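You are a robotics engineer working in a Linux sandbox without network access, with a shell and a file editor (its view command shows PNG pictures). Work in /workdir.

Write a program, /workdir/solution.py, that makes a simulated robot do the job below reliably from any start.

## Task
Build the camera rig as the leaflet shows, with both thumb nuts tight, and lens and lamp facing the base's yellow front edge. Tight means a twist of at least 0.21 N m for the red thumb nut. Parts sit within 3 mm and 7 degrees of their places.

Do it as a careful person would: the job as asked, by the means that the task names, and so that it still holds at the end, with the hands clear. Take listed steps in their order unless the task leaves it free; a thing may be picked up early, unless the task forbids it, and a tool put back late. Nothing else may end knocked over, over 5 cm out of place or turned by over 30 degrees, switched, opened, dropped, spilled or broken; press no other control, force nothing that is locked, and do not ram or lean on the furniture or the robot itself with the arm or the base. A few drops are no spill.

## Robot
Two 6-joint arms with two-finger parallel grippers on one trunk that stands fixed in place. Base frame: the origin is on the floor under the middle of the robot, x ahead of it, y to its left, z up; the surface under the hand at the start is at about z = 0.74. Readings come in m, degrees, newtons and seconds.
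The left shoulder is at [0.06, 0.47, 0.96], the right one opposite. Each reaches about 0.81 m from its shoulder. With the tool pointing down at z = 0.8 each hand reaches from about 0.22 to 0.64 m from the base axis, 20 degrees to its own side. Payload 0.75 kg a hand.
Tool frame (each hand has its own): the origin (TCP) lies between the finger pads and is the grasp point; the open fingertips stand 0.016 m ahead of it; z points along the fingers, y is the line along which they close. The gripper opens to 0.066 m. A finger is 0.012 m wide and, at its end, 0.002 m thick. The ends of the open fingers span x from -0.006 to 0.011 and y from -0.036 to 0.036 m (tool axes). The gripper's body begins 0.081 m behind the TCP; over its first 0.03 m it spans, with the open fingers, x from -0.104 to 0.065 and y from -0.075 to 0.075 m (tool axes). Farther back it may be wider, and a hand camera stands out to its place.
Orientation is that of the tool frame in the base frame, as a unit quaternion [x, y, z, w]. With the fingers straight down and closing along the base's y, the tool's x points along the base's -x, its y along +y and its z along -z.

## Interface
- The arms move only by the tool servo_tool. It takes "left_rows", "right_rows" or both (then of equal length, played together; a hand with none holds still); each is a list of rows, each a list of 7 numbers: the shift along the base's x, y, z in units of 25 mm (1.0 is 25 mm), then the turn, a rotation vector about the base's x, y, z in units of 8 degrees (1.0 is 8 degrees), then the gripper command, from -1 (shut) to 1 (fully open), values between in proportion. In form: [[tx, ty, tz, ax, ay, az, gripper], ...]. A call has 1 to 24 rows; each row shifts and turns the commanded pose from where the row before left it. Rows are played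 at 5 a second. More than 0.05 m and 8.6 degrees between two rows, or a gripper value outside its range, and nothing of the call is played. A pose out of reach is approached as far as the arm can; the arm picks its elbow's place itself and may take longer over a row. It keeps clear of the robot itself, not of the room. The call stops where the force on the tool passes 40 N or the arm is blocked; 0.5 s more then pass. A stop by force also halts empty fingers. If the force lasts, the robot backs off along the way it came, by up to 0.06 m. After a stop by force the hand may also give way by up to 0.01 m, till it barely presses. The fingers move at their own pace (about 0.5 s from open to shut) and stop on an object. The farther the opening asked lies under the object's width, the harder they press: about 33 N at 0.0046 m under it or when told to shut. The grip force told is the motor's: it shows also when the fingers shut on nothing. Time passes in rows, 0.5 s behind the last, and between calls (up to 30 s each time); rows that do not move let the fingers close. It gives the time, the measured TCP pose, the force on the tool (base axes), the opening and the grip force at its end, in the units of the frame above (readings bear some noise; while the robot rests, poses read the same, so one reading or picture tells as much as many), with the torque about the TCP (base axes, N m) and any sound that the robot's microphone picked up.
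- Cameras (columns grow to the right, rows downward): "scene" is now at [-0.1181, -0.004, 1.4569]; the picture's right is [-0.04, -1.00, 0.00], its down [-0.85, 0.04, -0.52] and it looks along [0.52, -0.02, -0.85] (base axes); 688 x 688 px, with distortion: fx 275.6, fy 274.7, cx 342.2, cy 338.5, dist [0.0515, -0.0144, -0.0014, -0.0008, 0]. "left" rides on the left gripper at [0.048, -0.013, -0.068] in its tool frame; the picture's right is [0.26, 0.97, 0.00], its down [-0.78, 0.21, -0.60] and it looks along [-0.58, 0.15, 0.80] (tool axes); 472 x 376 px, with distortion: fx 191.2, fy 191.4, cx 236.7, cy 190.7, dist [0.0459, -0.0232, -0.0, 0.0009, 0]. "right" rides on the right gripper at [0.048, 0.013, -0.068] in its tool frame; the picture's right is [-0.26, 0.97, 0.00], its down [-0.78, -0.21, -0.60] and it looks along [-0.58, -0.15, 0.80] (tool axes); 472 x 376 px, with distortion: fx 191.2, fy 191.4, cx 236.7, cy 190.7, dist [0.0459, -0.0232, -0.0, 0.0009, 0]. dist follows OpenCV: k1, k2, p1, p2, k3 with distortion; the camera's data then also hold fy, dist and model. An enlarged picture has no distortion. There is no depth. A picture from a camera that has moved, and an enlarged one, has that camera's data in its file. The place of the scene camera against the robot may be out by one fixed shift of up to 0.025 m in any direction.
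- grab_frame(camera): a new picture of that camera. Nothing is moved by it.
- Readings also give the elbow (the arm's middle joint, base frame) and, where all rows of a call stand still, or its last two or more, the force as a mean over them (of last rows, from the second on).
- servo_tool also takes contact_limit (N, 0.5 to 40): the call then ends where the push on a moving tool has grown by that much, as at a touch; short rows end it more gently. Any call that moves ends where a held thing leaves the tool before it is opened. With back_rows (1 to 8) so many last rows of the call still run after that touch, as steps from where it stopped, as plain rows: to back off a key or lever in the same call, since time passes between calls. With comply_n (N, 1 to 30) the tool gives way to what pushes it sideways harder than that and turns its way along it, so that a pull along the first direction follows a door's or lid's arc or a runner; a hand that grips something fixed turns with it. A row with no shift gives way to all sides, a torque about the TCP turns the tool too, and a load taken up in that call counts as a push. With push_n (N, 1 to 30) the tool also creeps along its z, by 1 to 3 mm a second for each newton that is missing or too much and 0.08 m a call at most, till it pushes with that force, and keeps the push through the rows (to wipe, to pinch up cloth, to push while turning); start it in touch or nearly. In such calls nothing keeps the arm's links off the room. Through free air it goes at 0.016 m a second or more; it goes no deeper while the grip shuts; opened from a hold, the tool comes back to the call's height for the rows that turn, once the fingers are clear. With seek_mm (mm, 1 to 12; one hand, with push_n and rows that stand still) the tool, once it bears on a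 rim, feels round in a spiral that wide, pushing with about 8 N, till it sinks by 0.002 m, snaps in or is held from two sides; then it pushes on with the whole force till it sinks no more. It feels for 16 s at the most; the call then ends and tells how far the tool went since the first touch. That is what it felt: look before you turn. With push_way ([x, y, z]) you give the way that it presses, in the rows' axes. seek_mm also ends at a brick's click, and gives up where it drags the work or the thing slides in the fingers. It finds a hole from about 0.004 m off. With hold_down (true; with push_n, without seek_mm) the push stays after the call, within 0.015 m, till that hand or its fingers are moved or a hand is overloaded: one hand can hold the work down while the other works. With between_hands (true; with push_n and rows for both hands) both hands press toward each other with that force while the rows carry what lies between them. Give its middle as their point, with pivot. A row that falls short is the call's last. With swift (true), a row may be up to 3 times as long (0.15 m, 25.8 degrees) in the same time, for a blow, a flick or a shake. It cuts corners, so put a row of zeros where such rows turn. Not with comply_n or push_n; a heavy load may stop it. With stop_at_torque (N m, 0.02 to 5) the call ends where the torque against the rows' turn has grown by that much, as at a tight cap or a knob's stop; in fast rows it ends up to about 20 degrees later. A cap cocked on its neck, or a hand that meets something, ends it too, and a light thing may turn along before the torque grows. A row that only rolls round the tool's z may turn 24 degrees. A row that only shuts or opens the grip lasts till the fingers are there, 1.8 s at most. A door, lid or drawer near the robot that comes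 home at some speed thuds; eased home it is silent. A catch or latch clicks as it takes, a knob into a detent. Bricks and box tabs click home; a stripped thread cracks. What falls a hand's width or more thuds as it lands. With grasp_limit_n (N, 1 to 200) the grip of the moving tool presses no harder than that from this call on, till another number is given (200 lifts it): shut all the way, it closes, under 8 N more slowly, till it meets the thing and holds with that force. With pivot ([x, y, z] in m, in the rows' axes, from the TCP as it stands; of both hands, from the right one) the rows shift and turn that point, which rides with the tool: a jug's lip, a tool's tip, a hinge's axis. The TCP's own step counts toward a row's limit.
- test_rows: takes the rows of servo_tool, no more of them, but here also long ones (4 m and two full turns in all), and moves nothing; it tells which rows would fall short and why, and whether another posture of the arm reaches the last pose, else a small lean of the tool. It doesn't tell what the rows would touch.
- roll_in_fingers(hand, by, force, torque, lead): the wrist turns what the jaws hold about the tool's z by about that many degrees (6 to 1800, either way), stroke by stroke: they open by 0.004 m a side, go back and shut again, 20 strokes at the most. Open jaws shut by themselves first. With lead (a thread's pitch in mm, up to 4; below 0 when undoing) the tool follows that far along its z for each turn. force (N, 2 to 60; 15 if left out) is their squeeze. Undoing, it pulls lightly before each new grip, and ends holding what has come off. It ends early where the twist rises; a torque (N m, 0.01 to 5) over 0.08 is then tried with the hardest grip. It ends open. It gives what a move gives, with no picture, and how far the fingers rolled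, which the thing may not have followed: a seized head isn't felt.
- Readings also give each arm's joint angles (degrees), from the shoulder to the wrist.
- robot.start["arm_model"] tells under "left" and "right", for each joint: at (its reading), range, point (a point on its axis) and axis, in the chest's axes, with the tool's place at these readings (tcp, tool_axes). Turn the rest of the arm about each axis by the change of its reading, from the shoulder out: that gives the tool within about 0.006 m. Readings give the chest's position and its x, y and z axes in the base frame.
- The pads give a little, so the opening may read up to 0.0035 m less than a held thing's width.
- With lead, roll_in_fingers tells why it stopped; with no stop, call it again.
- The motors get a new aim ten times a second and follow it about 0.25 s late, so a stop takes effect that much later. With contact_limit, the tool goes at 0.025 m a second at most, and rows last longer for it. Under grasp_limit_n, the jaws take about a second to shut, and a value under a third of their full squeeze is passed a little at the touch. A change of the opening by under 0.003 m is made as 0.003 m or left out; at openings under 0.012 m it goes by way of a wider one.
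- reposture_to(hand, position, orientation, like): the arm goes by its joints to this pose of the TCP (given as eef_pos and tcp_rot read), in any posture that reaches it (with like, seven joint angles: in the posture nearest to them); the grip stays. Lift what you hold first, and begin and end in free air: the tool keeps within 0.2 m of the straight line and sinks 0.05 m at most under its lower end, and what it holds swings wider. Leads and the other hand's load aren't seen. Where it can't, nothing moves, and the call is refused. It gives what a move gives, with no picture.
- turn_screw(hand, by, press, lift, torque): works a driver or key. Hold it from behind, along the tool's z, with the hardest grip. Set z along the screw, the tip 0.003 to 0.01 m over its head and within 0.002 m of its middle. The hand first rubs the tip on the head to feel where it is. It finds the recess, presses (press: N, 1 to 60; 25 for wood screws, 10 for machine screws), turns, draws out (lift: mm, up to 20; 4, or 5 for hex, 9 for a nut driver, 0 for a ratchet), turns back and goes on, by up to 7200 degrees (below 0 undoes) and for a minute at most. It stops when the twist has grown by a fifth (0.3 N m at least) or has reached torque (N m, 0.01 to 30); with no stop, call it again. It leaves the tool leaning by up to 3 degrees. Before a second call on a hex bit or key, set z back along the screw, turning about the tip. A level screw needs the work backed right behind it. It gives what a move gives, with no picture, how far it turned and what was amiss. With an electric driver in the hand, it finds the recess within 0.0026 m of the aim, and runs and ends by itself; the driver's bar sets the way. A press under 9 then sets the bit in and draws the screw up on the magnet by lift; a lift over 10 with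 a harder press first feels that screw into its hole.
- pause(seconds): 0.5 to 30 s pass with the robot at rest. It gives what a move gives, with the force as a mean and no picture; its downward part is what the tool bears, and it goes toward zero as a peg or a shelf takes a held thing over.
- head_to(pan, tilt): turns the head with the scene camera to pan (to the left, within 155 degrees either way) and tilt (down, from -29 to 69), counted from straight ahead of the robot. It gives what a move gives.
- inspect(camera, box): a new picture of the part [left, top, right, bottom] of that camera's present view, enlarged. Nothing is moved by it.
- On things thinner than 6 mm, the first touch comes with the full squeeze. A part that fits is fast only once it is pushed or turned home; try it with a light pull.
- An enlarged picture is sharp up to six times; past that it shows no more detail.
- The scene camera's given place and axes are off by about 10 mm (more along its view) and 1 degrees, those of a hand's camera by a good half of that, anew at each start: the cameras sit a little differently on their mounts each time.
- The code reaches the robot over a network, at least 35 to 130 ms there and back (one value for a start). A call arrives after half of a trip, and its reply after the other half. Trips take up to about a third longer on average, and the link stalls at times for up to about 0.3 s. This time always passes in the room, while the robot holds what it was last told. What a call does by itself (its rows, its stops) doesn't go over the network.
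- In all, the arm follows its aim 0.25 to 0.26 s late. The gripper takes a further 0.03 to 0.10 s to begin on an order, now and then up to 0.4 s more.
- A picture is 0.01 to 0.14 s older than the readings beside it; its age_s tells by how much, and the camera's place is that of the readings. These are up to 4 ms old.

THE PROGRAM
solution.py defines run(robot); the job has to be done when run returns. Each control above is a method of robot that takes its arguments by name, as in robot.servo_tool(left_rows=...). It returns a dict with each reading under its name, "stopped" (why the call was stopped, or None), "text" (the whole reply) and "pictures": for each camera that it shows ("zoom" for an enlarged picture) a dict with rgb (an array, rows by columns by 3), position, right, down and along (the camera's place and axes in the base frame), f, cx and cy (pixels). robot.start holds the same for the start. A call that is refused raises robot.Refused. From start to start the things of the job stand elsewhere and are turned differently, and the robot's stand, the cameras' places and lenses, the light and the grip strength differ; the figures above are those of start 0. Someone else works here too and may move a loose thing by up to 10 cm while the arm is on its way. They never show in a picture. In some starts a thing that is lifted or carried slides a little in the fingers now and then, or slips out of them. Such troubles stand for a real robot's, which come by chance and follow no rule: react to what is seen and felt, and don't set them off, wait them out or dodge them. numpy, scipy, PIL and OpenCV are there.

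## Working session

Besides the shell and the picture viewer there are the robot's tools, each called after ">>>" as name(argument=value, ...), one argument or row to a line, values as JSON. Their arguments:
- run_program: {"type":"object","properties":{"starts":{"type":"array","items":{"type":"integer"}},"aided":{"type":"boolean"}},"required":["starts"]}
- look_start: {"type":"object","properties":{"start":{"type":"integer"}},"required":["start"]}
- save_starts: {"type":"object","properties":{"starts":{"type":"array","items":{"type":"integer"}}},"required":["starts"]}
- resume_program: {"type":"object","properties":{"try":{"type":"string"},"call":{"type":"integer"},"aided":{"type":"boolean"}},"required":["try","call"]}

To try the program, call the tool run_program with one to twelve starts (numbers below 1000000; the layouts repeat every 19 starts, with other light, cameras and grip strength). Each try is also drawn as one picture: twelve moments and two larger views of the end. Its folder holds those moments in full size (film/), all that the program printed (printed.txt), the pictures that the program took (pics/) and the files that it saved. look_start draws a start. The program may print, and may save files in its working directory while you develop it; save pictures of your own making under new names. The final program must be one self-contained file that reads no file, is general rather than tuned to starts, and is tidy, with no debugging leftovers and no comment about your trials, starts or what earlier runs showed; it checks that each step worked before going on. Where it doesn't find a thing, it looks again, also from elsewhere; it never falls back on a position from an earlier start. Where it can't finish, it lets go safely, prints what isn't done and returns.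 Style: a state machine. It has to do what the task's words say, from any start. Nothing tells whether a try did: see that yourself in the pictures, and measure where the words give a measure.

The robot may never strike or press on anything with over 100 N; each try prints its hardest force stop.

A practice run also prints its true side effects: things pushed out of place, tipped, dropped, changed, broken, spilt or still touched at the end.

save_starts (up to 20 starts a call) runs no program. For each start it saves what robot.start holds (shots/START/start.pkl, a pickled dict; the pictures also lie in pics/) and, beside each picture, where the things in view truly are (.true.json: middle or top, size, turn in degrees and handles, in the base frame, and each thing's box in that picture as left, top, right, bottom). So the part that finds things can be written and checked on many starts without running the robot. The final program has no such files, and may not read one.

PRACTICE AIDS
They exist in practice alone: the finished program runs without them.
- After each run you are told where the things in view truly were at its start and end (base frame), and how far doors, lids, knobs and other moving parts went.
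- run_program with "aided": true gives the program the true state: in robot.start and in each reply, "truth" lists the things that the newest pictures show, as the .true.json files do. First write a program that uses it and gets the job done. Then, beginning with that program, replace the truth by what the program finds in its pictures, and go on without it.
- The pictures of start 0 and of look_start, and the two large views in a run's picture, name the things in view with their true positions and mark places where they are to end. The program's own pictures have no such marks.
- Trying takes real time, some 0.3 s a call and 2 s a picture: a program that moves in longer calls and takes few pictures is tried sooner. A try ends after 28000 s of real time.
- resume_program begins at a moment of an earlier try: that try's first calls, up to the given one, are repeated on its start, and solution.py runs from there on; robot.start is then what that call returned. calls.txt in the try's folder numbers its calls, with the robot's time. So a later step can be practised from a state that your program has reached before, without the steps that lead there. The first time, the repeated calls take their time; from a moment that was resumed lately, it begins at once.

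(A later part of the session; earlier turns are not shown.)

```bash
cd /workdir && cat src/50_bench.py src/60_sight.py
```

```text
# ---------------------------------------------------------------- the table and the things on it

class Part(Body):
    """A thing of the job. It is to end at seat, in its carrier's frame, going the last depth mm inside a fit."""

    def __init__(self, kind, carrier=None, seat=(0, 0, 0), depth=0):
        super().__init__(kind.name, kind.shape)
        self.kind, self.carrier, self.seat, self.depth = kind, carrier, pose(np.array(seat) * MM), depth * MM
        self.found, self.seated, self.proud, self.attempts = False, False, 0.0, 0
        self.rest, self.rivals = np.eye(4), []

    @property
    def home(self):
        return self.carrier.pose @ self.seat

    def seat_on(self, base):
        return self.seat if self.carrier is base else self.carrier.seat_on(base) @ self.seat

    def lay(self, T):
        """Notes that it lies loose like this: on a level floor, it keeps this height and this lean."""
        self.put(T)
        self.rest, self.seated = T, False

    def relabel(self, twin):
        """Takes the part to lie in a pose that looks the same."""
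        self.local, self.rest, self.rivals = self.local @ twin, self.rest @ twin, []

    def astray(self):
        """How far it is from its seat: the shift and the turn, without the spin of a round part."""
        home = self.home
        if self.kind.round:
            return np.r_[self.pose[:3, 3] - home[:3, 3], np.cross(home[:3, 2], self.pose[:3, 2])]
        return difference(self.pose, home)

    def prior(self, slack=1.0):
        if self.seated:
            spin = np.arctan2(self.local[1, 0], self.local[0, 0]) * self.kind.round
            home = pose(self.seat[:3, 3] + self.proud * UP, rot_z(spin))
            return Prior(self, 0.5 * slack, np.array([0.7, 0.7, 5 if self.kind.round else 0.7]) * slack, home)
        if self.parent is not None:
            return Prior(self, np.array([1.5, 0.5, 1.5]) * slack, np.array([1, 3, 1]) * slack)
        turn = difference(self.local, self.rest)[5]
        level = pose(np.r_[self.local[:2, 3], self.rest[2, 3]], rot_z(turn) @ self.rest[:3, :3])
        if not self.kind.large:
            return Prior(self, np.array([2, 2, 0.5]) * slack, np.array([0.6, 0.6, 2]) * slack, level)
        return Prior(self, (1.5 * slack, 1.5 * slack, 0.2), (0.05, 0.05, 0.7 * slack), level)


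def level_of(floor):
    return floor.pose[2, 3] + floor.shape.high[2]


class Chart:
    """A map of the table from the scene camera: how far each place is from its edge and from tall things."""

    CORNER, CELL, SIZE = np.array([0.15, -0.85]), 0.004, (200, 370)

    def __init__(self, view, known=None):
        cells = np.dstack(np.meshgrid(*map(np.arange, self.SIZE), indexing="ij"))
        pixels = view.project(np.dstack([self.CORNER + cells * self.CELL, np.full(self.SIZE, TABLE_Z)]))[0].astype(np.float32)
        wood = self._opened(cv2.remap(view.likeness(WOOD), pixels, None, cv2.INTER_LINEAR) > 0.4, 5)
        _, labels, stats, _ = cv2.connectedComponentsWithStats(wood)
        largest = (labels == 1 + stats[1:, cv2.CC_STAT_AREA].argmax()).astype(np.uint8)
        top = cv2.fillConvexPoly(np.zeros_like(wood), cv2.convexHull(cv2.findNonZero(self._opened(largest, 11))), 1)
        tall = np.zeros_like(wood)
        if known:
            hidden = cast(known, view.camera.pose[:3, 3], view.rays(pixels.reshape(-1, 2)))[2].reshape(self.SIZE) >= 0
            tall = self._opened((top > largest) & ~hidden, 17)
        self.from_edge = cv2.distanceTransform(np.pad(top, 1), cv2.DIST_L2, 5)[1:-1, 1:-1] * self.CELL
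        self.from_tall = (cv2.distanceTransform(1 - tall, cv2.DIST_L2, 5) - cv2.distanceTransform(tall, cv2.DIST_L2, 5)) * self.CELL

    @staticmethod
    def _opened(mask, size):
        return cv2.morphologyEx(mask.astype(np.uint8), cv2.MORPH_OPEN, np.ones((size, size), np.uint8))

    def at(self, grid, points):
        cells = np.round((points[..., :2] - self.CORNER) / self.CELL).astype(int)
        return grid[tuple(np.moveaxis(np.clip(cells, 0, np.array(self.SIZE) - 1), -1, 0))]

    def free(self, points):
        return np.minimum(self.at(self.from_edge, points), self.at(self.from_tall, points))


class Bench:
    """The model of the table: the base, the trays and the parts, in the order of the leaflet."""

    def __init__(self, arms):
        self.arms, self.chart = arms, None
        self.table = Body("table", Shape(block((1400, 3000, 30), (800, 0, -30), WOOD)), pose(TABLE_Z * UP))
        self.base, self.trays = Part(BASE), [Part(TRAY), Part(TRAY)]
        battery = Part(BATTERY, self.base, (0, -32.2, 21), 9)
        self.posts = [Part(POST, self.base, (x, y, z - 20), 20) for x, y, z in POST_HOLES]
        self.bar = Part(BAR, self.base, (0, 30, 95), 24)
        self.nuts = [Part(NUT, post, (0, 0, 99), 10) for post in self.posts]
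        lamp, cradle, mic = (Part(kind, self.bar, (at[0], 0, 2), 12) for kind, at in zip((LAMP, CRADLE, MIC), BAR_HOLES))
        self.parts = [battery, *self.posts, self.bar, *self.nuts, lamp, cradle, mic,
                      Part(FILTER, lamp, (0, -7.7, 24), 44), Part(CAMERA, cradle, (0, 0, 29), 9),
                      Part(WINDSCREEN, mic, (0, 0, 52), 27)]

    @property
    def things(self):
        return [part for part in [self.base] + self.trays + self.parts if part.found]

    @property
    def scene(self):
        return [self.table] + self.things + [body for arm in self.arms.values() for body in arm.bodies]

    @property
    def floors(self):
        return [self.table] + [part for part in self.trays + [self.base] if part.found]

    def floor_under(self, points):
        """The surface under each point, as an index into floors."""
        which = np.zeros(len(points), int)
        for index, floor in enumerate(self.floors[1:], 1):
            local = carry(inv(floor.pose), points)
            which[np.all(np.abs(local[:, :2]) < floor.shape.high[:2], axis=1)] = index
        return which

    def overlaps(self, part):
        """Whether the part's core lies inside another thing."""
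        core = carry(part.pose, part.shape.centre + 0.5 * (part.kind.skin - part.shape.centre))
        return any(other.shape.distance(carry(inv(other.pose), core)).min() < -2 * MM for other in self.things
                   if other is not part and norm(other.centre - part.centre) < other.shape.radius + part.shape.radius)


class Search:
    """Looks for one part in pictures of the scene camera, in every way in which it may stand or lie."""

    def __init__(self, bench, part, views):
        part.found = False
        self.bench, self.part, self.kind, self.views = bench, part, part.kind, views
        self.scene = bench.scene
        self.strange = {view: self._strangeness(view) for view in views}

    def _strangeness(self, view):
        """For each pixel, how little it looks like the floor that the model has there; zero on known things."""
        small, eye = view.reduced(4), view.camera.pose[:3, 3]
        rays = small.rays(np.dstack(np.meshgrid(*map(np.arange, small.size))).reshape(-1, 2))
        far, _, which = cast(self.scene, eye, rays)
        met = eye + rays * np.minimum(far, 9)[:, None]
        logs, strange = np.log(small.image + 15).reshape(-1, 3), np.zeros(len(rays), np.float32)
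        for floor in self.bench.floors:
            here = (which == self.scene.index(floor)) & (met[:, 2] > level_of(floor) - MM) & (self.bench.chart.free(met) > 0.006)
            if here.any():
                change = logs[here] - np.median(logs[here], axis=0)
                light = change.mean(axis=1, keepdims=True)
                strange[here] = np.maximum(ramp(norm(change - light), 0.08, 0.16), ramp(np.abs(light[:, 0] + 0.05), 0.15, 0.3))
        return cv2.resize(strange.reshape(small.size[::-1]), tuple(view.size))

    def _view_of(self, point):
        return min(self.views, key=lambda view: np.abs(view.project(point)[0] / view.size - 0.5).max())

    def _spots(self):
        """The places at which the part's paints show, the clearest first."""
        radius = self.kind.shape.radius
        grid = np.mgrid[0.2:0.85:0.008, -0.75:0.6:0.008, 0:1].reshape(3, -1).T + (TABLE_Z + 0.03) * UP
        shown = np.zeros(len(grid))
        for view in self.views:
            paints = {self.kind.paint, BLACK} if self.kind.paint in (WHITE, METAL) else {self.kind.paint}
            shows = self.strange[view] * np.max([view.likeness(paint) for paint in paints], axis=0)
            shows = cv2.resize(shows, None, fx=0.25, fy=0.25, interpolation=cv2.INTER_AREA)
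            shows = cv2.GaussianBlur(shows, (0, 0), 0.1 * radius * view.f, borderType=cv2.BORDER_CONSTANT)
            pixels = view.project(grid)[0]
            seen = view.holds(pixels, 2)
            shown[seen] = np.maximum(shown[seen], shows[tuple((pixels[seen] / 4).astype(int).T[::-1])])
        for _ in range(40):
            if shown.max() > 0.04:
                spot = grid[shown.argmax()]
                shown[norm(grid - spot) < 0.7 * radius] = 0
                yield spot

    def _guesses(self, spot):
        """Slides the part's outline over the picture round a spot; the best places come first."""
        bench, part, kind, guesses = self.bench, self.part, self.kind, []
        view = self._view_of(spot).reduced(2)
        pixel, depth = view.project(spot)
        reach = int(min(0.8 * kind.shape.radius, 0.08) * view.f / depth) + 3
        for index in np.unique(bench.floor_under(spot + circle(0.06, 8) @ np.eye(2, 3))) if not kind.large else [0]:
            floor = bench.floors[index]
            stances = [(np.eye(4), 2 * np.pi / kind.turns)] if kind.large else [rest[:2] for rest in kind.rests]
            if floor in bench.trays and kind.sunk:
                stances = stances + [(pose(-kind.sunk * UP), 2 * np.pi / kind.turns)]
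            for rest, repeat in stances:
                height = level_of(floor) + carry(rest, kind.shape.centre)[2]
                for yaw in np.linspace(0, repeat, int(repeat / min(0.35, 0.022 / kind.shape.radius)) + 1, endpoint=False):
                    part.put(pose(R=rot_z(yaw)) @ rest)
                    part.put(shifted(part.pose, view.on_level(pixel, height)[0] - part.centre))
                    score, shift, _ = best_slide(Outline(view, [part], [part, floor], 3.0, 70), reach)
                    part.put(shifted(part.pose, view.on_level(pixel + shift, height)[0] - part.centre))
                    if bench.floor_under(part.centre[None])[0] == index:
                        guesses.append((score, part.pose, 1 + 0.1 * (rest[2, 2] > 0.99) + 0.15 * (rest[2, 3] < -MM)))
        return sorted(guesses, key=lambda guess: -guess[0] * guess[2])

    def worth(self):
        """How well the part, where it is now, explains the picture: by its edges, and by its paints."""
        part, view, scene = self.part, self._view_of(self.part.centre), self.scene + [self.part]
        edges = support([Outline(view, [part], scene, 2.5).match(3)], part)
        corners = view.project(carry(part.pose, part.shape.corners))[0]
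        pixels = np.dstack(np.meshgrid(*np.linspace(corners.min(axis=0) - 8, corners.max(axis=0) + 8, 48).T)).reshape(-1, 2)
        pixels = pixels[view.holds(pixels)]
        _, paints, which = cast(scene, view.camera.pose[:3, 3], view.rays(pixels))
        x, y = np.round(pixels).astype(int).T
        mine, strange = which == len(self.scene), self.strange[view][y, x]
        trust = 0.7 if self.kind.paint in (METAL, WHITE) else 0.4
        shares = [(view.likeness(paint)[y, x] * np.maximum(strange, trust))[mine & (paints == paint)] for paint in np.unique(paints[mine])]
        inside = sum(share.mean() * len(share) ** 0.5 for share in shares) / (sum(len(share) ** 0.5 for share in shares) + 1)
        spilt = (view.likeness(self.kind.paint)[y, x] * strange)[~mine].sum() / (mine.sum() + 1)
        return edges * (inside - 0.5 * spilt)

    def refine(self):
        part, view = self.part, self._view_of(self.part.centre)
        prior = Prior(part, (10, 10, 15 if self.kind.large else 1), (1, 1, 10))
        Fit([(view, [part], self.scene + [part])], [prior], ((2, 4), (1, 3), (1, 3)), 200)
        return self.worth()

    def run(self):
        """Lays the part at the place that suits the pictures best, and notes other places that nearly do."""
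        part, results = self.part, [(0.0, self.part.pose)]
        for spot in self._spots():
            tried = 0
            for _, T, favour in self._guesses(spot):
                part.put(T)
                if tried < 8 and not self.bench.overlaps(part):
                    tried += 1
                    worth = favour * self.refine()
                    level = pose(np.r_[part.pose[:2, 3], T[2, 3]], rot_z(difference(part.pose, T)[5]) @ T[:3, :3])
                    results.append((worth, part.pose if self.kind.large else level))
            results.sort(key=lambda result: -result[0])
            if results[0][0] > 0.42:
                break
        part.found, part.rivals = results[0][0] > 0.2, []
        part.lay(results[0][1])
        for worth, T in results[1:]:
            if worth > 0.75 * results[0][0] and all(self.kind.apart(T, other) > 5 * MM for other in [part.pose] + part.rivals):
                part.rivals.append(T)
        return results[0][0]


class Sight:
    """Keeps the model in step with what the cameras show."""

    def __init__(self, cameras, bench):
        self.cameras, self.bench = cameras, bench

    def tiles(self):
        return [self.cameras.close_up(self.cameras.head, np.array([[x, y + side, TABLE_Z + 0.02] for x in (0.22, 0.75) for side in (-0.24, 0.24)]))
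                for y in (0.34, -0.03, -0.4)]

    def survey(self):
        """Finds the base and the trays, sets the scene camera right by them, and finds the parts."""
        bench, whole, tiles = self.bench, self.cameras.whole(self.cameras.head), self.tiles()
        large = [bench.base] + bench.trays
        bench.chart = Chart(whole)
        for part in large:
            Search(bench, part, [whole]).run()
            part.rest = pose(TABLE_Z * UP, rot_z(np.arctan2(part.pose[1, 0], part.pose[0, 0])))
        priors = [Prior(whole.camera, (2, 2, 20), (1, 1, 0.1))] + [part.prior(15) for part in large]
        Fit([(view, large, bench.scene) for view in tiles], priors, ((2, 4), (1, 4), (1, 3)))
        bench.chart = Chart(whole, large)
        for part in sorted(bench.parts, key=lambda part: (BLUE, GREEN, RED, AMBER, YELLOW, BLACK, WHITE, METAL).index(part.kind.paint)):
            Search(bench, part, tiles).run()

    def review(self):
        """Looks over the table again, and searches for each loose part that is not where the model has it."""
        bench, tiles = self.bench, self.tiles()
        loose = [part for part in bench.parts if not part.seated]
        for part in loose:
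            if part.found:
                part.found = Search(bench, part, tiles).refine() > 0.25
        for part in loose:
            if not part.found:
                Search(bench, part, tiles).run()

    def in_view(self, view):
        """The things that a view shows large enough to be fitted."""
        things, scene_view = [], view.camera is self.cameras.head
        for thing in self.bench.things:
            pixels, depth = view.project(carry(thing.pose, thing.kind.skin[::7]))
            near = scene_view | (depth > 0.02) & (depth < (0.5 if thing.kind.large else 0.3))
            if np.mean(view.holds(pixels) & near) > 0.1:
                things.append(thing)
        return things

    def look(self, arm, part=None, slack=1.0, goal=None):
        """Fits the hand and the things before it to its camera's pictures; part is looked at closely.

        A part on the way to its goal is also watched by the scene camera.
        """
        views = [self.cameras.whole(arm.camera)]
        if part is not None and not part.kind.large:
            points = np.concatenate([carry(T, part.shape.corners) for T in (part.pose, part.pose if goal is None else goal)])
            views.append(self.cameras.close_up(arm.camera, points.mean(axis=0) + 1.2 * (points - points.mean(axis=0))))
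            if goal is not None:
                views.append(self.cameras.close_up(self.cameras.head, np.r_[points, [self.bench.base.centre]]))
        return self.register(arm, views, part, slack)

    def confirm(self, arm, part, slack=1.0, goal=None):
        """Looks as look does, and makes sure that the part shows where the model has it."""
        if self.look(arm, part, slack, goal).support(part)[0] < 0.33:
            raise Lost(f"the {part.name} is not where it should be")

    def register(self, arm, views, part=None, slack=1.0):
        scene, head = self.bench.scene, self.cameras.head
        shots = [(view, self.in_view(view), scene) for view in views]
        things = [thing for thing in self.bench.things if any(thing in shot[1] for shot in shots)]
        priors = [arm.prior()] + [thing.prior(slack if thing is part else 1) for thing in things]
        doubt = np.sqrt(np.linalg.inv(priors[0].weight).diagonal())
        reach = 3 * (norm(doubt[3:]) + norm(doubt[:3]) / 0.2) / 1.7
        if reach > 5 * DEG:
            aim_camera(views[0], [thing for thing in shots[0][1] if thing is not arm.held], scene, arm.hand, reach)
            Fit(shots[:1], priors[:1], ((4, 4), (2, 6), (2, 4)), 120)
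        Fit(shots[:1], priors, ((4, 5),) * (slack > 3) + ((2, 4), (1, 4)), 150)
        if views[-1].camera is head:
            priors.append(Prior(head, 1, 0.2))
            Fit(shots[-1:], priors[-1:], ((2, 6),), 120)
        fit = Fit([shot for shot in shots if shot[1]], priors, ((1, 6), (1, 4), (1, 3)), 250)
        arm.learn(fit.covariance(arm.hand))
        return fit
```

```bash
cd /workdir && cat src/70_plan.py
```

```text
# ---------------------------------------------------------------- planning

HOVER = 0.045
PLATFORM = Body("platform", Shape(block((700, 1400, 200), (-185, 0, 650), BLACK)))


def backed(hand, way):
    return shifted(hand, -way * hand[..., :3, 2])


@functools.cache
def hand_skin(opening):
    """Points on the hand, and the room that each is to keep."""
    fingers = [np.r_[end.skin(8 * MM), root.skin(18 * MM)] + [0, side * opening / 2, 0] for side, (end, root) in FINGERS.items()]
    points = np.concatenate(fingers + [PALM.skin(24 * MM), Shape(block((30, 46, 30), (51, 0, -93), BLACK)).skin(16 * MM)])
    return points, np.minimum(1 * MM + 0.06 * (15.5 * MM - points[:, 2]), 15 * MM)


Grasps = collections.namedtuple("Grasps", "holds widths openings costs")


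@functools.cache
def grasps_of(kind):
    """All the ways to hold a kind of part: its pose in the hand, the width, the opening beforehand and a cost."""
    rows = []
    for (axis, width, point, cost), side, step in itertools.product(kind.grips, (-1, 1), range(24)):
        closing, along = side * np.eye(3)[axis], rot_about(axis, step * 15 * DEG)[:, axis - 1]
        R = np.c_[np.cross(closing, along), closing, along]
        hand = pose(np.array(point) * MM - R @ PAD, R)
        for gap in (7, 3.5) if width < 56 else (5,):
            opening = min((width + 2 * gap) * MM, WIDEST)
            (points, room), shut = hand_skin(opening), hand_skin(width * MM)[0]
            if kind.shape.distance(carry(hand, shut)).min() > -0.8 * MM and all(
                    (kind.shape.distance(carry(backed(hand, way), points)) > 0.6 * room).all() for way in (0, 0.015, 0.03)):
                rows.append((inv(hand), width * MM, opening, cost + 0.1 * (7 - gap)))
    return Grasps(*map(np.array, zip(*rows)))


class Move:
    """One pick and set-down: the arm, the part's pose in its hand, and the spot that it goes to (None is its seat)."""

    def __init__(self, part, arm, grasps, index, twin=0, goal_twin=0, spot=None, cost=0):
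        self.part, self.arm, self.spot, self.cost = part, arm, spot, cost
        self.hold = grasps.holds[index] @ inv(part.kind.twins[goal_twin])
        self.twin = part.kind.twins[twin] @ inv(part.kind.twins[goal_twin])
        self.width, self.opening = grasps.widths[index], grasps.openings[index]

    @property
    def grip(self):
        return self.part.pose @ inv(self.hold)

    @property
    def goal(self):
        return self.part.home if self.spot is None else self.spot

    def over_goal(self, height):
        """The hand's pose that has the held part so high over its goal."""
        return shifted(self.goal, height * UP) @ inv(self.part.local)


class Planner:
    """Chooses grasps, resting places and ways that keep the arm in reach and off everything."""

    def __init__(self, bench):
        self.bench = bench

    def clearance(self, points, room, but=()):
        """For each set of points, by how much the nearest of them keeps more than its room."""
        bench, flat = self.bench, points.reshape(-1, 3)
        far = np.minimum(flat[:, 2] - TABLE_Z, np.maximum(bench.chart.at(bench.chart.from_tall, flat), flat[:, 2] - TABLE_Z - 0.28))
        for thing in bench.things + [PLATFORM]:
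            if thing not in but:
                local = carry(inv(thing.pose), flat)
                near = np.flatnonzero(np.all(np.abs(local - thing.shape.centre) < thing.shape.high - thing.shape.centre + 0.035, axis=1))
                if len(near):
                    far[near] = np.minimum(far[near], thing.shape.distance(local[near]))
        return np.minimum((far.reshape(points.shape[:-1]) - room).min(axis=-1), 0.02)

    def arm_clearance(self, arm, q, opening, but=()):
        points, room = hand_skin(opening)
        T = arm.pose_at(q)
        wrist, fore = T[:, :3, 3] - WRIST * T[:, :3, 2], (rot_z(q[:, 0]) @ rot_y(q[:, 1] + q[:, 2]))[..., 2]
        forearm = wrist[:, None] - fore[:, None] * np.linspace(0, FOREARM, 10)[:, None]
        points = np.concatenate([points @ np.swapaxes(T[:, :3, :3], 1, 2) + T[:, None, :3, 3], forearm], axis=1)
        return self.clearance(points, np.r_[room, np.full(10, 0.034)], but)

    def posture_costs(self, arm, hands, lift):
        """What it costs to have the hand in these poses and a bit above them: leaning, bad sight, stretched joints."""
        q = arm.joints_for(np.array([hands, shifted(hands, lift * UP), backed(hands, HOVER)]))
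        spare = leeway(q).min(axis=0)
        lean = np.arccos(np.clip(-hands[..., 2, 2], -1, 1))
        costs = (lean / (55 * DEG)) ** 2 + 1.5 * np.maximum(hands[..., 2, 0], 0) + ramp(spare, 25 * DEG, 0) ** 2
        return np.where((spare > 0) & (lean < 100 * DEG) & (np.abs(q - q[0]).max(axis=(0, -1)) < 30 * DEG), costs, np.inf)

    def site_costs(self, arm, part, grasps, T, lift, wanted=True):
        """For each grasp, the least cost of having the part at T, and the twin of the part that gives it."""
        hands = T @ part.kind.twins @ inv(grasps.holds)[:, None]
        costs = np.where(np.reshape(wanted, (-1, 1)), self.posture_costs(arm, hands, lift), np.inf)
        if part.kind.round:
            costs[costs > np.sort(costs, axis=1)[:, 7:8]] = np.inf
        for opening in np.unique(grasps.openings):
            which = np.isfinite(costs) & (grasps.openings == opening)[:, None]
            for height, way in ((0, 0), (lift, 0), (0, HOVER / 2), (0, HOVER)):
                if which.any():
                    clear = self.arm_clearance(arm, arm.joints_for(backed(shifted(hands[which], height * UP), way)), opening, [part])
                    costs[which] += np.where(clear > 0, 0.3 * ramp(clear, 4 * MM, 0), np.inf)
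                    which &= np.isfinite(costs)
        return costs.min(axis=1), costs.argmin(axis=1)

    def seat_costs(self, arm, part, grasps):
        """As site_costs, for the seat. A nut has to lie on the axis about which the hand rolls."""
        on_axis = (grasps.holds[:, 2, 2] < -0.995) & (norm(grasps.holds[:, :2, 3]) < 2.5 * MM)
        return self.site_costs(arm, part, grasps, part.home, part.depth + 0.012, on_axis | (part.kind is not NUT))

    @staticmethod
    def _best(part, arm, grasps, start, end, spot):
        total = grasps.costs + start[0] + end[0]
        index = total.argmin()
        return Move(part, arm, grasps, index, start[1][index], end[1][index], spot, total[index])

    def move_for(self, part):
        """The next move for a part: straight to its seat, or else to a place from which it can get there."""
        arms, grasps = list(self.bench.arms.values()), grasps_of(part.kind)
        picks = {arm: self.site_costs(arm, part, grasps, part.pose, HOVER) for arm in arms}
        places = {arm: self.seat_costs(arm, part, grasps) for arm in arms}
        best = min((self._best(part, arm, grasps, picks[arm], places[arm], None) for arm in arms), key=lambda move: move.cost)
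        if best.cost > 5:
            least = best.cost
            for spot, cost in self._halts(part):
                there = {arm: self.site_costs(arm, part, grasps, spot, HOVER, np.isfinite(picks[arm][0]) | np.isfinite(places[arm][0]))
                         for arm in arms}
                first = min((self._best(part, arm, grasps, picks[arm], there[arm], spot) for arm in arms), key=lambda move: move.cost)
                cost += 2.5 + first.cost + min(self._best(part, arm, grasps, there[arm], places[arm], None).cost for arm in arms)
                if cost < least:
                    best, least = first, cost
        if not np.isfinite(best.cost):
            raise Lost(f"no way to take the {part.name} to its place")
        return best

    def move_on(self, move, to_seat):
        """A new move for a part that is in the hand: to its seat if that is wanted and can be done, else to a free place."""
        part, arm = move.part, move.arm
        grasps = Grasps(*(np.array([value]) for value in (part.local, move.width, move.opening, 0)))
        best = self._best(part, arm, grasps, (0, [0]), self.seat_costs(arm, part, grasps), None)
        if not to_seat or not np.isfinite(best.cost):
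            best = min((self._best(part, arm, grasps, (cost, [0]), self.site_costs(arm, part, grasps, spot, HOVER), spot)
                        for spot, cost in self._halts(part)), key=lambda move: move.cost, default=None)
        if best is None or not np.isfinite(best.cost):
            raise Lost(f"no place to set the {part.name} down")
        return best

    def free_spots(self, part):
        """Roomy places on the table, a tray or the base: one handy for both arms, and one for the arm nearest to the part."""
        bench, size = self.bench, min(part.shape.radius, 0.06)
        grid = np.mgrid[0.27:0.56:0.015, -0.6:0.42:0.015, 0:1].reshape(3, -1).T
        grid[:, 2] = np.array([level_of(floor) for floor in bench.floors])[bench.floor_under(grid)]
        disc = np.concatenate([circle(2 * share * size + 0.012, 12) for share in (0.3, 0.7, 1)]) @ np.eye(2, 3)
        points = grid[:, None] + disc
        level = np.abs(self.clearance(points.reshape(-1, 1, 3) + MM * UP, MM, [part])).reshape(len(grid), -1).max(axis=1) < 0.6 * MM
        grid = grid[level & (bench.chart.free(grid) > size + 0.04)]
        room = self.clearance(grid[:, None] + 0.022 * UP + circle(2 * size + 0.05, 16) @ np.eye(2, 3), 0, [part])
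        far = np.array([norm(grid[:, :2] - arm.shoulder[:2]) for arm in bench.arms.values()])
        own = far[np.argmin([norm(part.centre - arm.shoulder) for arm in bench.arms.values()])]
        return [grid[np.argmin(cost - 3 * room)] for cost in (far.max(axis=0), np.abs(own - 0.4)) if len(grid)]

    def _halts(self, part):
        """Poses in which the part may be laid down on its way, each with a cost."""
        for spot in self.free_spots(part):
            for rest, repeat, steady in part.kind.rests:
                for yaw in np.arange(0, repeat - 0.01, 30 * DEG):
                    T = pose(spot, rot_z(yaw)) @ rest
                    if steady > 7 * DEG and self.clearance(carry(T, part.kind.skin)[None] + 0.01 * UP, 0.005, [part]) > 0:
                        yield T, 0.25 / steady

    def base_costs(self, T):
        """How hard the rest of the job is with the base in these poses. The nuts need an upright hand."""
        bench, total = self.bench, 0
        shoulders = np.array([arm.shoulder[:2] + arm.error[6:8] for arm in bench.arms.values()])
        for part in bench.parts:
            seat = T @ part.seat_on(bench.base)
            away = seat[..., None, :2, 3] - shoulders
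            own = away[..., norm(part.centre[:2] - shoulders).argmin(), :]
            total = total + (np.maximum(norm(own) - 0.52, 0) / 0.12) ** 2
            if part.kind is BAR:
                total = total + 5 * ramp(norm(own) - 0.1 * dot(unit(own), seat[..., :2, 0]) ** 2, 0.545, 0.575)
            if part.kind is NUT:
                total = total + 2 * ramp(norm(own), 0.55, 0.57) + (np.maximum(norm(away).min(axis=-1) - 0.55, 0) / 0.007) ** 2
        return total

    def drag(self):
        """A grip on the base and the poses through which a straight pull takes it to a better place, if there is one."""
        base, grasps, step = self.bench.base, grasps_of(BASE), 0.01
        points = (inv(grasps.holds) @ np.r_[PAD, 1]).round(4)
        rim = np.concatenate([np.linspace(a, b, 12) for a, b in zip(rectangle(0.23, 0.13), np.roll(rectangle(0.23, 0.13), 1, axis=0))])
        rim = np.c_[rim, np.full(len(rim), 0.018)]
        ways = rot_z(np.arange(36) * 10 * DEG)[:, :, 0]
        best, least = None, self.base_costs(base.pose) - 1
        for point in np.unique(points[:, :2], axis=0):
            held = np.r_[point, 0]
            yaws = [np.full(len(ways), np.arctan2(base.pose[1, 0], base.pose[0, 0]))]
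            for _ in range(24):
                yaws.append(yaws[-1] + step * np.cross(rot_z(yaws[-1]) @ held, ways)[:, 2] / (held @ held + 0.085 ** 2))
            yaws, gone = np.array(yaws), step * np.arange(25)[:, None]
            T = pose(carry(base.pose, held) + gone[..., None] * ways - rot_z(yaws) @ held, rot_z(yaws))
            outline = rim @ np.swapaxes(T[..., :3, :3], -1, -2) + T[..., None, :3, 3]
            clear = np.minimum(self.clearance(outline, 0, [base]), self.bench.chart.at(self.bench.chart.from_edge, outline).min(axis=-1) - 0.02)
            free = np.logical_and.accumulate(clear > np.minimum(clear[0] - 2 * MM + 0.05 * gone, 0.012), axis=0)
            costs = np.where(free, self.base_costs(T) + 3 * gone + 3 * (yaws - yaws[0]) ** 2, np.inf)
            for arm in self.bench.arms.values():
                start = grasps.costs + self.site_costs(arm, base, grasps, base.pose, 0, np.all(points[:, :2] == point, axis=1))[0]
                index = start.argmin()
                total = costs + start[index] + np.maximum.accumulate(self.posture_costs(arm, T @ inv(grasps.holds[index]), 0), axis=0)
                length, way = np.unravel_index(total.argmin(), total.shape)
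                if total[length, way] < least:
                    best, least = (Move(base, arm, grasps, index), T[:length + 1, way]), total[length, way]
        return best

    def route(self, arm, goal):
        """Joint angles that lead to the goal, over whatever stands between."""
        ends, tried = np.array([arm.hand.pose, goal]), []
        for rise, draw in ((0, 0), (0.02, 0), (0.05, 0), (0.09, 0.03), (0.14, 0.06), (0.2, 0.1), (0.27, 0.15)):
            over = shifted(ends, draw * unit((arm.shoulder - ends[:, :3, 3]) * [1, 1, 0]))
            over[:, 2, 3] = np.maximum(ends[:, 2, 3], ends[:, 2, 3].min() + rise)
            way = np.vstack([arm.q, np.clip(arm.joints_for(over), JOINT_LOW, JOINT_HIGH), arm.joints_for(goal)])
            q = np.concatenate([np.linspace(a, b, int(np.abs(b - a).max() / (1.5 * DEG)) + 2) for a, b in zip(way, way[1:])])
            T = arm.pose_at(q)
            clear = self.arm_clearance(arm, q, arm.opening, [arm.held])
            if arm.held:
                load = T @ arm.held.local
                points = arm.held.kind.skin[::2] @ np.swapaxes(load[:, :3, :3], 1, 2) + load[:, None, :3, 3]
                clear = np.minimum(clear, self.clearance(points, 3 * MM, [arm.held]))
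            gone = norm(T[:, None, :3, 3] - ends[:, :3, 3]) + 0.05 * np.abs(q[:, None] - way[[0, -1]]).max(axis=-1)
            wanted = np.minimum((np.minimum(clear[[0, -1]], 0.004) - MM + 0.25 * gone).min(axis=1), 0.015)
            tried.append(((clear - wanted).min(), way[1:]))
            if tried[-1][0] >= 0:
                break
        return max(tried, key=lambda route: route[0])[1]
```

```bash
cd /workdir && cat src/80_job.py dev/h_log.py dev/brief.sh dev/looks.py dev/show.py
```

```text
# ---------------------------------------------------------------- the job

PITCH, TIGHT, ROLL_FRICTION = 1.25 * MM, 0.3, 0.1
STROKE = np.array([-150, 165]) * DEG


def spread(shift, rise, turn):
    return np.r_[np.array([shift, shift, rise]) * MM, np.full(3, turn * DEG)]


def upright(arm, azimuth, out, height):
    """The hand pointing down, at an azimuth that counts away from the other arm."""
    R = rot_z(azimuth * DEG * np.sign(arm.shoulder[1]))
    return pose(arm.shoulder * [1, 1, 0] + R @ [out, 0, height], R @ rot_y(np.pi))


class Job:
    """The state machine: each state does one thing, checks it and returns the next state."""

    def __init__(self, robot):
        self.robot = robot
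        self.arms = {side: Arm(robot, side) for side in SIDES}
        self.bench = Bench(self.arms)
        self.cameras = Cameras(robot, self.arms)
        self.sight = Sight(self.cameras, self.bench)
        self.planner = Planner(self.bench)
        self.move, self.way = None, None
        self.drags = self.troubles = self.tries = 0

    def run(self):
        state = self.prepare
        while state:
            state = self.step(state)

    def step(self, state):
        try:
            return state()
        except (Lost, self.robot.Refused) as trouble:
            print(trouble)
            self.troubles += 1
            return self.recover if self.troubles < 8 else None

    # Small steps that the states share

    def travel(self, arm, goal):
        for other in self.arms.values():
            if other is not arm:
                self.park(other)
        arm.swing(self.planner.route(arm, goal))

    def park(self, arm):
        goal = upright(arm, 40, 0.28, 1.08)
        if norm(arm.hand.pose[:3, 3] - goal[:3, 3]) > 0.05:
            arm.swing(self.planner.route(arm, goal))
        if not arm.aim_known:
            arm.regain_aim()

    def begin(self, move):
        self.move, self.tries = move, 0
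        move.part.relabel(move.twin)

    def take(self):
        """Lines the hand up with the part by sight and shuts it on the part."""
        move = self.move
        arm, part = move.arm, move.part
        arm.opening = move.opening
        self.travel(arm, backed(move.grip, HOVER))
        self.sight.confirm(arm, part)
        arm.slide(backed(move.grip, 0.02))
        self.sight.confirm(arm, part)
        arm.settle(backed(move.grip, 0.02), PAD, spread(1, 2, 1))
        arm.slide(move.grip, pace=0.006)
        self.sight.look(arm, part)
        arm.settle(move.grip, PAD, spread(1, 1, 1.2))
        self.shut()

    def shut(self):
        move = self.move
        move.arm.set_fingers(move.width - 4 * MM if move.part.kind is WINDSCREEN else 0)
        if not self.holding():
            raise Lost(f"the {move.part.name} is not between the fingers")

    def holding(self):
        width = self.move.arm.width
        return width > MM and -5 * MM < width - self.move.width < 2.5 * MM

    def open_up(self):
        arm = self.move.arm
        arm.press(0, PAD)
        arm.set_fingers(self.move.opening)
        arm.held = None

    def let_go(self):
        self.open_up()
        self.move.arm.slide(backed(self.move.arm.hand.pose, HOVER), pace=0.008)

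    def line_up(self, height, offset=0):
        """Brings the held part over its goal, looking after each step."""
        move, tolerance = self.move, spread(0.6, 1.5, 0.8)
        for _ in range(4):
            self.sight.confirm(move.arm, move.part, goal=move.goal)
            goal, foot = shifted(move.over_goal(height), offset), move.part.local[:3, 3]
            if np.all(np.abs(move.arm.miss(goal, foot)) < tolerance):
                return
            move.arm.settle(goal, foot, tolerance)

    # States

    def prepare(self):
        for arm in self.arms.values():
            arm.regain_aim()
            self.cameras.calibrate(arm)
            arm.swing([arm.joints_for(upright(arm, 40, 0.28, 1.08))])
        self.cameras.aim_head()
        self.sight.survey()
        for arm in self.arms.values():
            for azimuth, out, height, roll in ((-35, 0.4, 1.0, 0), (-30, 0.44, 0.97, 70), (-45, 0.46, 0.97, -70)):
                self.travel(arm, upright(arm, azimuth, out, height) @ pose(R=rot_z(roll * DEG)))
                self.sight.look(arm)
        return self.choose

    def choose(self):
        """Takes up the first step of the leaflet that is not done; the base is first pulled within reach."""
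        plan = self.planner.drag() if self.drags < 4 and not any(part.seated for part in self.bench.parts) else None
        if plan:
            self.move, self.way = plan
            self.drags += 1
            return self.drag
        for part in self.bench.parts:
            if not part.seated:
                if not part.found:
                    raise Lost(f"the {part.name} is not in sight")
                self.begin(self.planner.move_for(part))
                return self.pick
        return self.finish

    def drag(self):
        arm, base = self.move.arm, self.bench.base
        self.take()
        hold = inv(arm.hand.pose) @ base.pose
        arm.tow(base.pose @ inv(self.way[0]) @ self.way @ inv(hold))
        base.put(arm.hand.pose @ hold)
        self.let_go()
        self.sight.confirm(arm, base, slack=8)
        return self.choose

    def pick(self):
        move = self.move
        arm, part = move.arm, move.part
        self.take()
        part.put(part.pose, arm.hand)
        part.local[1, 3] -= carry(part.local @ inv(move.hold), PAD)[1]
        arm.held = part
        arm.slide(shifted(arm.hand.pose, HOVER * UP), pace=0.007)
        self.sight.confirm(arm, part, slack=2)
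        return self.carry

    def carry(self):
        move = self.move
        arm, part = move.arm, move.part
        if part.kind is NUT and move.spot is None:
            part.seat = part.seat @ pose(R=rot_z(arm.joints_for(move.over_goal(0))[5] - STROKE[0]))
        self.travel(arm, move.over_goal(0.025 if move.spot is not None else part.depth + 0.018))
        self.sight.confirm(arm, part, goal=move.goal)
        return self.insert if move.spot is None else self.lay_down

    def lay_down(self):
        move = self.move
        arm, part = move.arm, move.part
        arm.slide(move.over_goal(0.005), pace=0.006)
        self.line_up(0.005)
        arm.slide(move.over_goal(-0.003), pace=0.002, touching=True)
        part.lay(shifted(move.goal, (part.pose[:3, 3] - move.goal[:3, 3]) * [1, 1, 0]))
        self.let_go()
        self.sight.confirm(arm, part, slack=2)
        return self.choose

    def insert(self):
        """Sets the part into the mouth of its seat. Where it meets the rim, it is lifted and tried a little aside."""
        move = self.move
        arm, part = move.arm, move.part
        if self.tries > 7:
            raise Lost(f"the {part.name} does not go in")
        offset = rot_z(self.tries * 2.4)[:, 0] * 0.7 * MM * np.sqrt(max(self.tries - 1, 0))
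        self.tries += 1
        arm.slide(shifted(move.over_goal(part.depth + 0.004), offset), pace=0.006)
        self.line_up(part.depth + 0.004, offset)
        arm.slide(shifted(move.over_goal(part.depth - 0.008), offset), pace=0.003, touching=True)
        if part.kind is NUT:
            return self.start_thread
        return self.push_home if part.astray()[2] < part.depth - 3 * MM else self.insert

    def push_home(self):
        move = self.move
        arm, part = move.arm, move.part
        arm.slide(move.over_goal(-0.004), pace=0.004, touching=True)
        for force in (8, 14, 20, 26):
            self.sight.confirm(arm, part, goal=move.goal)
            if part.astray()[2] < 1.2 * MM:
                break
            arm.press(force, part.local[:3, 3])
        part.put(part.pose, part.carrier)
        part.seated = True
        self.let_go()
        return self.verify

    def verify(self):
        arm, part = self.move.arm, self.move.part
        self.sight.confirm(arm, part, slack=4, goal=part.home)
        astray = part.astray()
        if norm(astray[:3]) > 2.8 * MM or norm(astray[3:]) > 6 * DEG:
            part.lay(part.pose)
            raise Lost(f"the {part.name} does not sit in its place")
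        return self.choose

    def start_thread(self):
        move = self.move
        arm, nut = move.arm, move.part
        arm.roll(STROKE[1])
        self.sight.confirm(arm, nut, goal=move.goal)
        astray = nut.astray()
        if astray[2] > nut.depth - MM or norm(astray[:2]) > 2 * MM:
            arm.slide(shifted(arm.hand.pose, 0.008 * UP))
            arm.roll(STROKE[0])
            return self.insert
        nut.put(nut.pose, nut.carrier)
        nut.seated, nut.proud, self.tries = True, astray[2], 0
        return self.screw

    def screw(self):
        """One stroke on the nut: the open hand winds back, is centred by sight, grips and turns."""
        move = self.move
        arm, nut = move.arm, move.part
        self.tries += 1
        if self.tries > 14:
            raise Lost("the nut does not get tight")
        self.open_up()
        arm.roll(STROKE[0])
        self.sight.confirm(arm, nut, slack=2)
        turn = difference(arm.hand.pose, move.grip)[5]
        nut.relabel(pose(R=rot_z(np.round(turn / (45 * DEG)) * 45 * DEG)))
        arm.settle(pose(nut.pose[:3, 3], rot_z(np.arctan2(nut.pose[1, 0], nut.pose[0, 0]))) @ inv(move.hold), PAD, spread(0.7, 1, 1))
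        self.shut()
        before = arm.q[5]
        try:
            arm.roll(STROKE[1], stop_at_torque=0.15)
            state = self.screw
        except Stopped:
            state = self.tighten
        nut.local = nut.local @ pose(R=rot_z(before - arm.q[5]))
        nut.proud = max(nut.proud - PITCH * (arm.q[5] - before) / (2 * np.pi), 0)
        nut.local[2, 3] = nut.seat[2, 3] + nut.proud
        return state

    def tighten(self):
        """Turns on in small steps till the nut bears the full twist."""
        arm, nut = self.move.arm, self.move.part
        before = arm.q[5]
        while arm.torque[2] < TIGHT + ROLL_FRICTION and arm.aim[5] < min(before + 40 * DEG, STROKE[1] + 4 * DEG):
            arm.roll(arm.aim[5] + 1.5 * DEG)
        nut.local = nut.local @ pose(R=rot_z(before - arm.q[5]))
        if arm.torque[2] < TIGHT + ROLL_FRICTION:
            return self.screw
        nut.proud = 0
        self.let_go()
        return self.verify

    def recover(self):
        """Clears the hands and looks over the table again."""
        for arm in self.arms.values():
            if arm.held:
                arm.held.lay(arm.held.pose)
                arm.held.found, arm.held = False, None
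            arm.set_fingers(arm.width + 0.01)
            self.park(arm)
        self.sight.review()
        return self.choose

    def finish(self):
        for arm in self.arms.values():
            self.park(arm)


def run(robot):
    Job(robot).run()


import pickle,sys,time,os,traceback,io,builtins
np.set_printoptions(precision=1,suppress=True,linewidth=170,sign=' ')
U=np.r_[[1000]*3,[1/DEG]*3]
_NAMES={'base':'camera rig base','post':'square post','bar':'blue cross bar','cradle':'camera cradle','camera':'small camera','lamp':'small video lamp','filter':'amber lamp filter','microphone':'stick microphone','windscreen':'yellow windscreen','battery':'green battery pack','nut':'red thumb nut'}
def _v(a,p=1): return '['+' '.join(('%.*f'%(p,x)).replace('-0.0','0.0') for x in np.ravel(a))+']'
def _overlay(o,gamma=0.7):
    im=(255*(o.view.rgb/255.)**gamma).astype('uint8')
    for p,a in zip(o.pixels,o.agreement()):
        cv2.circle(im,tuple((p*16).astype(int).tolist()),14,(0,255,0) if a>0.4 else (255,0,255),-1,cv2.LINE_AA,4)
    return im
class Spy:
    def __init__(s,robot): s._r=robot; s.start=robot.start; s.t=0; s.n=0; s.last=None; s.truth=[]; s.shift=0
    def __getattr__(s,k):
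        if k=='Refused': return s._r.Refused
        f=getattr(s._r,k)
        def g(**kw):
            s.n+=1; r=f(**kw); s.t=r.get('time_s',s.t)
            if 'left_width' in r: s.last=r
            if k=='grab_frame' and r.get('truth'): s.truth=r['truth']
            odd=[l for l in r.get('text','').split('\n') if any(w in l.lower() for w in('sound','heard','thud','click','crack'))]
            if r.get('stopped') or odd: print('   !!',k,r.get('stopped'),odd)
            if k=='roll_in_fingers' or 'seek_mm' in kw: print('   >>',[l for l in r['text'].split('\n') if not l.startswith(('left_','right_','chest','head','time'))])
            return r
        return g
def _glob(): return {k:v for k,v in globals().items() if isinstance(v,(type,Kind,Shape,Body))}|{'F%d%d'%(s,i):FINGERS[s][i] for s in(-1,1) for i in(0,1)}
def dump(obj,path,spy):
    ids={id(v):k for k,v in _glob().items() if not isinstance(v,type) or v.__module__==__name__}; ids[id(spy)]='robot'
    class P(pickle.Pickler):
        def persistent_id(s,o):
            if isinstance(o,View): return ('view',cv2.imencode('.png',o.rgb)[1].tobytes(),o.camera,o.f,*o.middle)
            return ids.get(id(o))
    P(open(path,'wb')).dump(obj)
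def undump(path,spy):
    G=_glob(); G['robot']=spy
    class Q(pickle.Unpickler):
        def persistent_load(s,k):
            if isinstance(k,tuple): return View(k[2],cv2.imdecode(np.frombuffer(k[1],'uint8'),1),*k[3:])
            return G[k]
    return Q(open(path,'rb')).load()
def true_of(spy,part,shift=0):
    c=[t for t in spy.truth if t['name']==_NAMES.get(part.name)]
    return min(c,key=lambda t:norm(np.array(t['centre'])-part.centre-shift)) if c else None
def true_error(spy,job,part):
    b=job.bench.base; tb=true_of(spy,b)
    if tb: spy.shift=np.array(tb['centre'])-b.centre
    sh=getattr(spy,'shift',0); t=true_of(spy,part,sh)
    return '' if t is None else ' E%s t%d'%(_v((part.centre+sh-t['centre'])/MM,0),t['tilt'])
def instrument(robot,verbose=True):
    sys.stdout=open('out.txt','w',buffering=1); os.makedirs('looks',exist_ok=True); os.makedirs('ck',exist_ok=True)
    spy=Spy(robot); count=[0]; resume=open('/workdir/dev/resume.txt').read().split() if os.path.exists('/workdir/dev/resume.txt') else []
    first=None
    if resume and robot.start['time_s']>1:
        job,first=undump('/workdir/runs/%s/ck/%s.pkl'%tuple(resume),spy); spy.n=int(resume[1]); first=getattr(Job,first).__name__
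        for p,f in zip(job.bench.parts,Bench({}).parts): p.seat=pose(f.seat[:3,3],p.seat[:3,:3]); p.depth=f.depth
        spy.start=pickle.load(open('/workdir/shots/0/start.pkl','rb')); fresh=Job(spy)
        for o,f in [(job,fresh),(job.bench,fresh.bench)]+list(zip(job.bench.parts,fresh.bench.parts))+[(job.arms[k],fresh.arms[k]) for k in SIDES]:
            for k,v in f.__dict__.items(): o.__dict__.setdefault(k,v)
    else: job=Job(spy)
    reg=Sight.register
    def register(self,arm,views,part=None,*a,**k):
        h0=arm.hand.pose; p0=None if part is None else part.local.copy(); n=count[0]; count[0]+=1
        maps=job.cameras.maps; job.cameras.maps=None; ch=job.bench.chart; job.bench.chart=None
        dump((job,arm,views,part,a,k,spy.truth),'looks/%03d.pkl'%n,spy); job.cameras.maps=maps; job.bench.chart=ch
        fit=reg(self,arm,views,part,*a,**k)
        ims=[_overlay(o) for o in fit.outlines]; ims=[m if m.shape[0]==376 else cv2.resize(m,(376,376),interpolation=cv2.INTER_AREA) for m in ims]
        cv2.imwrite('looks/%03d.jpg'%n,np.hstack(ims)[:,:,::-1])
        d=difference(arm.hand.pose,h0)*U
        s='  L%d ag%.2f h%.1f/%.1f'%(n,fit.agreement(),norm(d[:3]),norm(d[3:]))
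        if part is not None:
            d=difference(part.local,p0)*U
            s+=' s%.2f d%.1f/%.1f'%(fit.support(part)[0],norm(d[:3]),norm(d[3:]))
            m=job.move
            if part.carrier and part.carrier.found and norm(part.astray()[:3])<0.07: d=part.astray()*U; s+=' off%s/%.1f'%(_v(d[:3]),norm(d[3:]))
            s+=true_error(spy,job,part)
        print(s); return fit
    Sight.register=register
    def wrapm(name):
        f=getattr(Arm,name)
        def g(self,goal,*a,**k):
            r=f(self,goal,*a,**k)
            if verbose and not (name=='slide' and depth[0]):
                m=self.miss(goal,PAD if self.held is None else self.held.local[:3,3])*U
                print('   %s %s/%.1f'%(name,_v(m[:3]),norm(m[3:]))+(' F%s'%_v(spy.last[self.side+'_wrist_force'],0) if k.get('touching') else ''))
            return r
        def h(self,goal,*a,**k):
            if name=='settle': depth[0]+=1
            try: return g(self,goal,*a,**k)
            finally:
                if name=='settle': depth[0]-=1
        setattr(Arm,name,h)
    depth=[0]; wrapm('slide'); wrapm('settle')
    sf=Arm.set_fingers
    def set_fingers(self,o,*a,**k):
        sf(self,o,*a,**k)
        if o<self.width or o==0: print('   grip %.1f %.0fN'%(self.width/MM,spy.last[self.side+'_finger_force']))
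    Arm.set_fingers=set_fingers
    pl=Arm.play; LOG=open('plays.txt','w',buffering=1)
    def play(self,aims,**k):
        pl(self,aims,**k); r=spy.last; LOG.write(' '.join('%.5f'%x for x in np.r_[self.side=='left',self.aim,self.q,r[self.side+'_wrist_force'],r[self.side+'_wrist_torque']])+'\n')
    Arm.play=play
    pr=Arm.press
    def press(self,f,p):
        h=self.hand.pose; pr(self,f,p)
        if f: print('   press %d moved%s F%s'%(f,_v(difference(self.hand.pose,h)[:3]/MM),_v(spy.last[self.side+'_wrist_force'],0)))
    Arm.press=press
    ro=Arm.roll
    def roll(self,a,**k):
        small=abs(a-self.aim[5])<3*DEG; ro(self,a,**k)
        if small: print('   roll %.1f T%.2f'%(self.q[5]/DEG,self.torque[2]))
    Arm.roll=roll
    st=Job.step
    def step(self,state):
        m=self.move; d=''; name=state.__name__
        if name in CKPT: dump((job,name),'ck/%d.pkl'%spy.n,spy)
        if m is not None and name in('pick','drag'):
            H0=m.grip; f_=lambda H:'%d%s'%(angle_between(H[:3,2],-UP)/DEG,'^' if H[2,0]>0.1 else '')
            d='%s %s w%d c%.1f %s'%(m.part.name,m.arm.side,m.width/MM,m.cost,f_(H0))+('' if name=='drag' else '>'+f_(m.goal@inv(m.hold))+('' if m.spot is None else ' via %s'%_v(m.spot[:3,3]*100,0)))
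        print('[%.0f #%d] %s %s'%(spy.t,spy.n,name,d))
        return st(self,state)
    Job.step=step
    return spy,job,getattr(job,first or 'prepare')
CKPT=('choose','tighten','insert','recover','check')
def verdict(spy,job):
    spy.grab_frame(camera='scene'); B=job.bench; tb=true_of(spy,B.base)
    if not tb: return
    T=pose(np.array(tb['centre'])-[0,0,.015],rot_z(tb['yaw']*DEG)); out=[]
    for p in B.parts:
        c=carry(T@p.seat_on(B.base),p.shape.centre); ts=[t for t in spy.truth if t['name']==_NAMES[p.name]]
        if ts and p.seated:
            t=min(ts,key=lambda t:norm(t['centre']-c)); out.append('%s%s y%d t%d'%(p.name[:4],_v((t['centre']-c)@T[:3,:3]/MM),wrap((t['yaw']-tb['yaw'])*DEG)/DEG,t['tilt']))
    print('VERDICT base',tb['centre'],tb['yaw'],'|',' | '.join(out))
def run(robot):
    spy,job,state=instrument(robot)
    try: main(spy,job,state)
    except Exception: print(traceback.format_exc()[-900:])
    verdict(spy,job)
    print('END t=%.0f calls=%d cpu=%.0f'%(spy.t,spy.n,time.process_time()))
def main(spy,job,state):
    while state: state=job.step(state)
#!/bin/sh
# brief.sh RUNDIR : states and troubles only
grep -vE "^   (slide|settle|grip|roll)|^  L|\] (choose|screw|carry|verify|push_home|start_thread|tighten)" $1/out.txt | cut -c1-${2:-330}
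from lib import *
exec(compile(open('/workdir/dev/h_log.py').read(),'h_log','exec'))
def look_of(run,n):
    return undump('/workdir/runs/%s/looks/%03d.pkl'%(run,n),None)
import cv2,sys,numpy as np
# show.py RUN n n n ... -> pics/a.png
ims=[cv2.imread('/workdir/runs/%s/looks/%03d.jpg'%(sys.argv[1],int(n))) for n in sys.argv[2:]]
W=1420; rows=[]; cur=[]
for m in ims:
    if sum(c.shape[1] for c in cur)+m.shape[1]>W: rows.append(cur); cur=[]
    cur.append(m)
rows.append(cur); rows=[np.hstack(r) for r in rows]; W=max(r.shape[1] for r in rows)
cv2.imwrite('/workdir/pics/a.png',np.vstack([np.pad(r,((0,0),(0,W-r.shape[1]),(0,0))) for r in rows]))
```

```bash
cd /workdir && dev/brief.sh runs/017_start26 260 | head -120; nproc; free -m
```

```text
[0 #0] prepare 
[62 #37] drag base right w13 c0.0 15^
[96 #64] pick battery right w38 c0.1 0>0
[122 #87] insert 
[145 #122] pick post left w20 c0.1 0>0
[174 #145] insert 
[189 #166] pick post left w20 c0.7 30>29
[211 #186] insert 
[224 #205] pick bar left w28 c0.8 15>15
[250 #228] insert 
[261 #243] pick nut left w26 c0.0 0>0
[286 #266] insert 
   !! servo_tool stopped in row 13 (left hand): the torque grew by the amount asked; the commanded pose is now the measured one []
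[473 #365] pick nut left w26 c0.0 0>0 via [28 4 77]
[496 #383] lay_down 
[519 #414] pick nut right w26 c0.3 0>0
[557 #441] insert 
   !! servo_tool stopped in row 13 (right hand): the torque grew by the amount asked; the commanded pose is now the measured one []
[737 #529] pick lamp left w16 c0.0 0>0
[764 #551] insert 
[782 #577] pick cradle right w14 c2.1 29>28 via [46 -56 75]
[816 #597] lay_down 
[836 #626] pick cradle right w4 c2.1 60>0
[863 #648] insert 
[878 #672] insert 
[884 #682] insert 
[895 #699] insert 
[911 #724] insert 
[938 #763] pick microphone right w22 c0.0 0>0
[970 #786] insert 
[988 #813] pick filter left w4 c0.0 0>0
[1021 #836] insert 
[1047 #872] pick camera right w56 c0.2 0>0
[1075 #894] insert 
   press 8 moved[0.0 -0.3 0.1] F[3 4 15]
   press 14 moved[-0.2 0.0 -0.2] F[2 3 23]
   press 20 moved[-0.9 -0.1 -3.2] F[2 4 28]
   press 26 moved[-3.0 -1.9 -12.7] F[5 8 33]
[1099 #933] pick windscreen right w32 c0.0 0>0
[1126 #956] insert 
[1149 #990] finish 
VERDICT base [0.324, -0.028, 0.755] -93.0 | batt[-0.3 -0.1 0.0] y0 t0 | post[0.4 -0.2 -0.5] y-2 t0 | post[0.6 -0.7 -0.5] y-93 t0 | bar[-0.6 0.0 0.0] y0 t0 | nut[0.4 -0.2 -0.5] y66 t0 | nut[0.6 -0.7 -0.5] y-144 t0 | lamp[0.3 -0.1 0.0] y0 t0 | crad[-0.5 -1.0 0.0
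END t=1154 calls=992 cpu=59
2
               total        used        free      shared  buff/cache   available
Mem:            3984         294        3776          13          75        3690
Swap:              0           0           0
```

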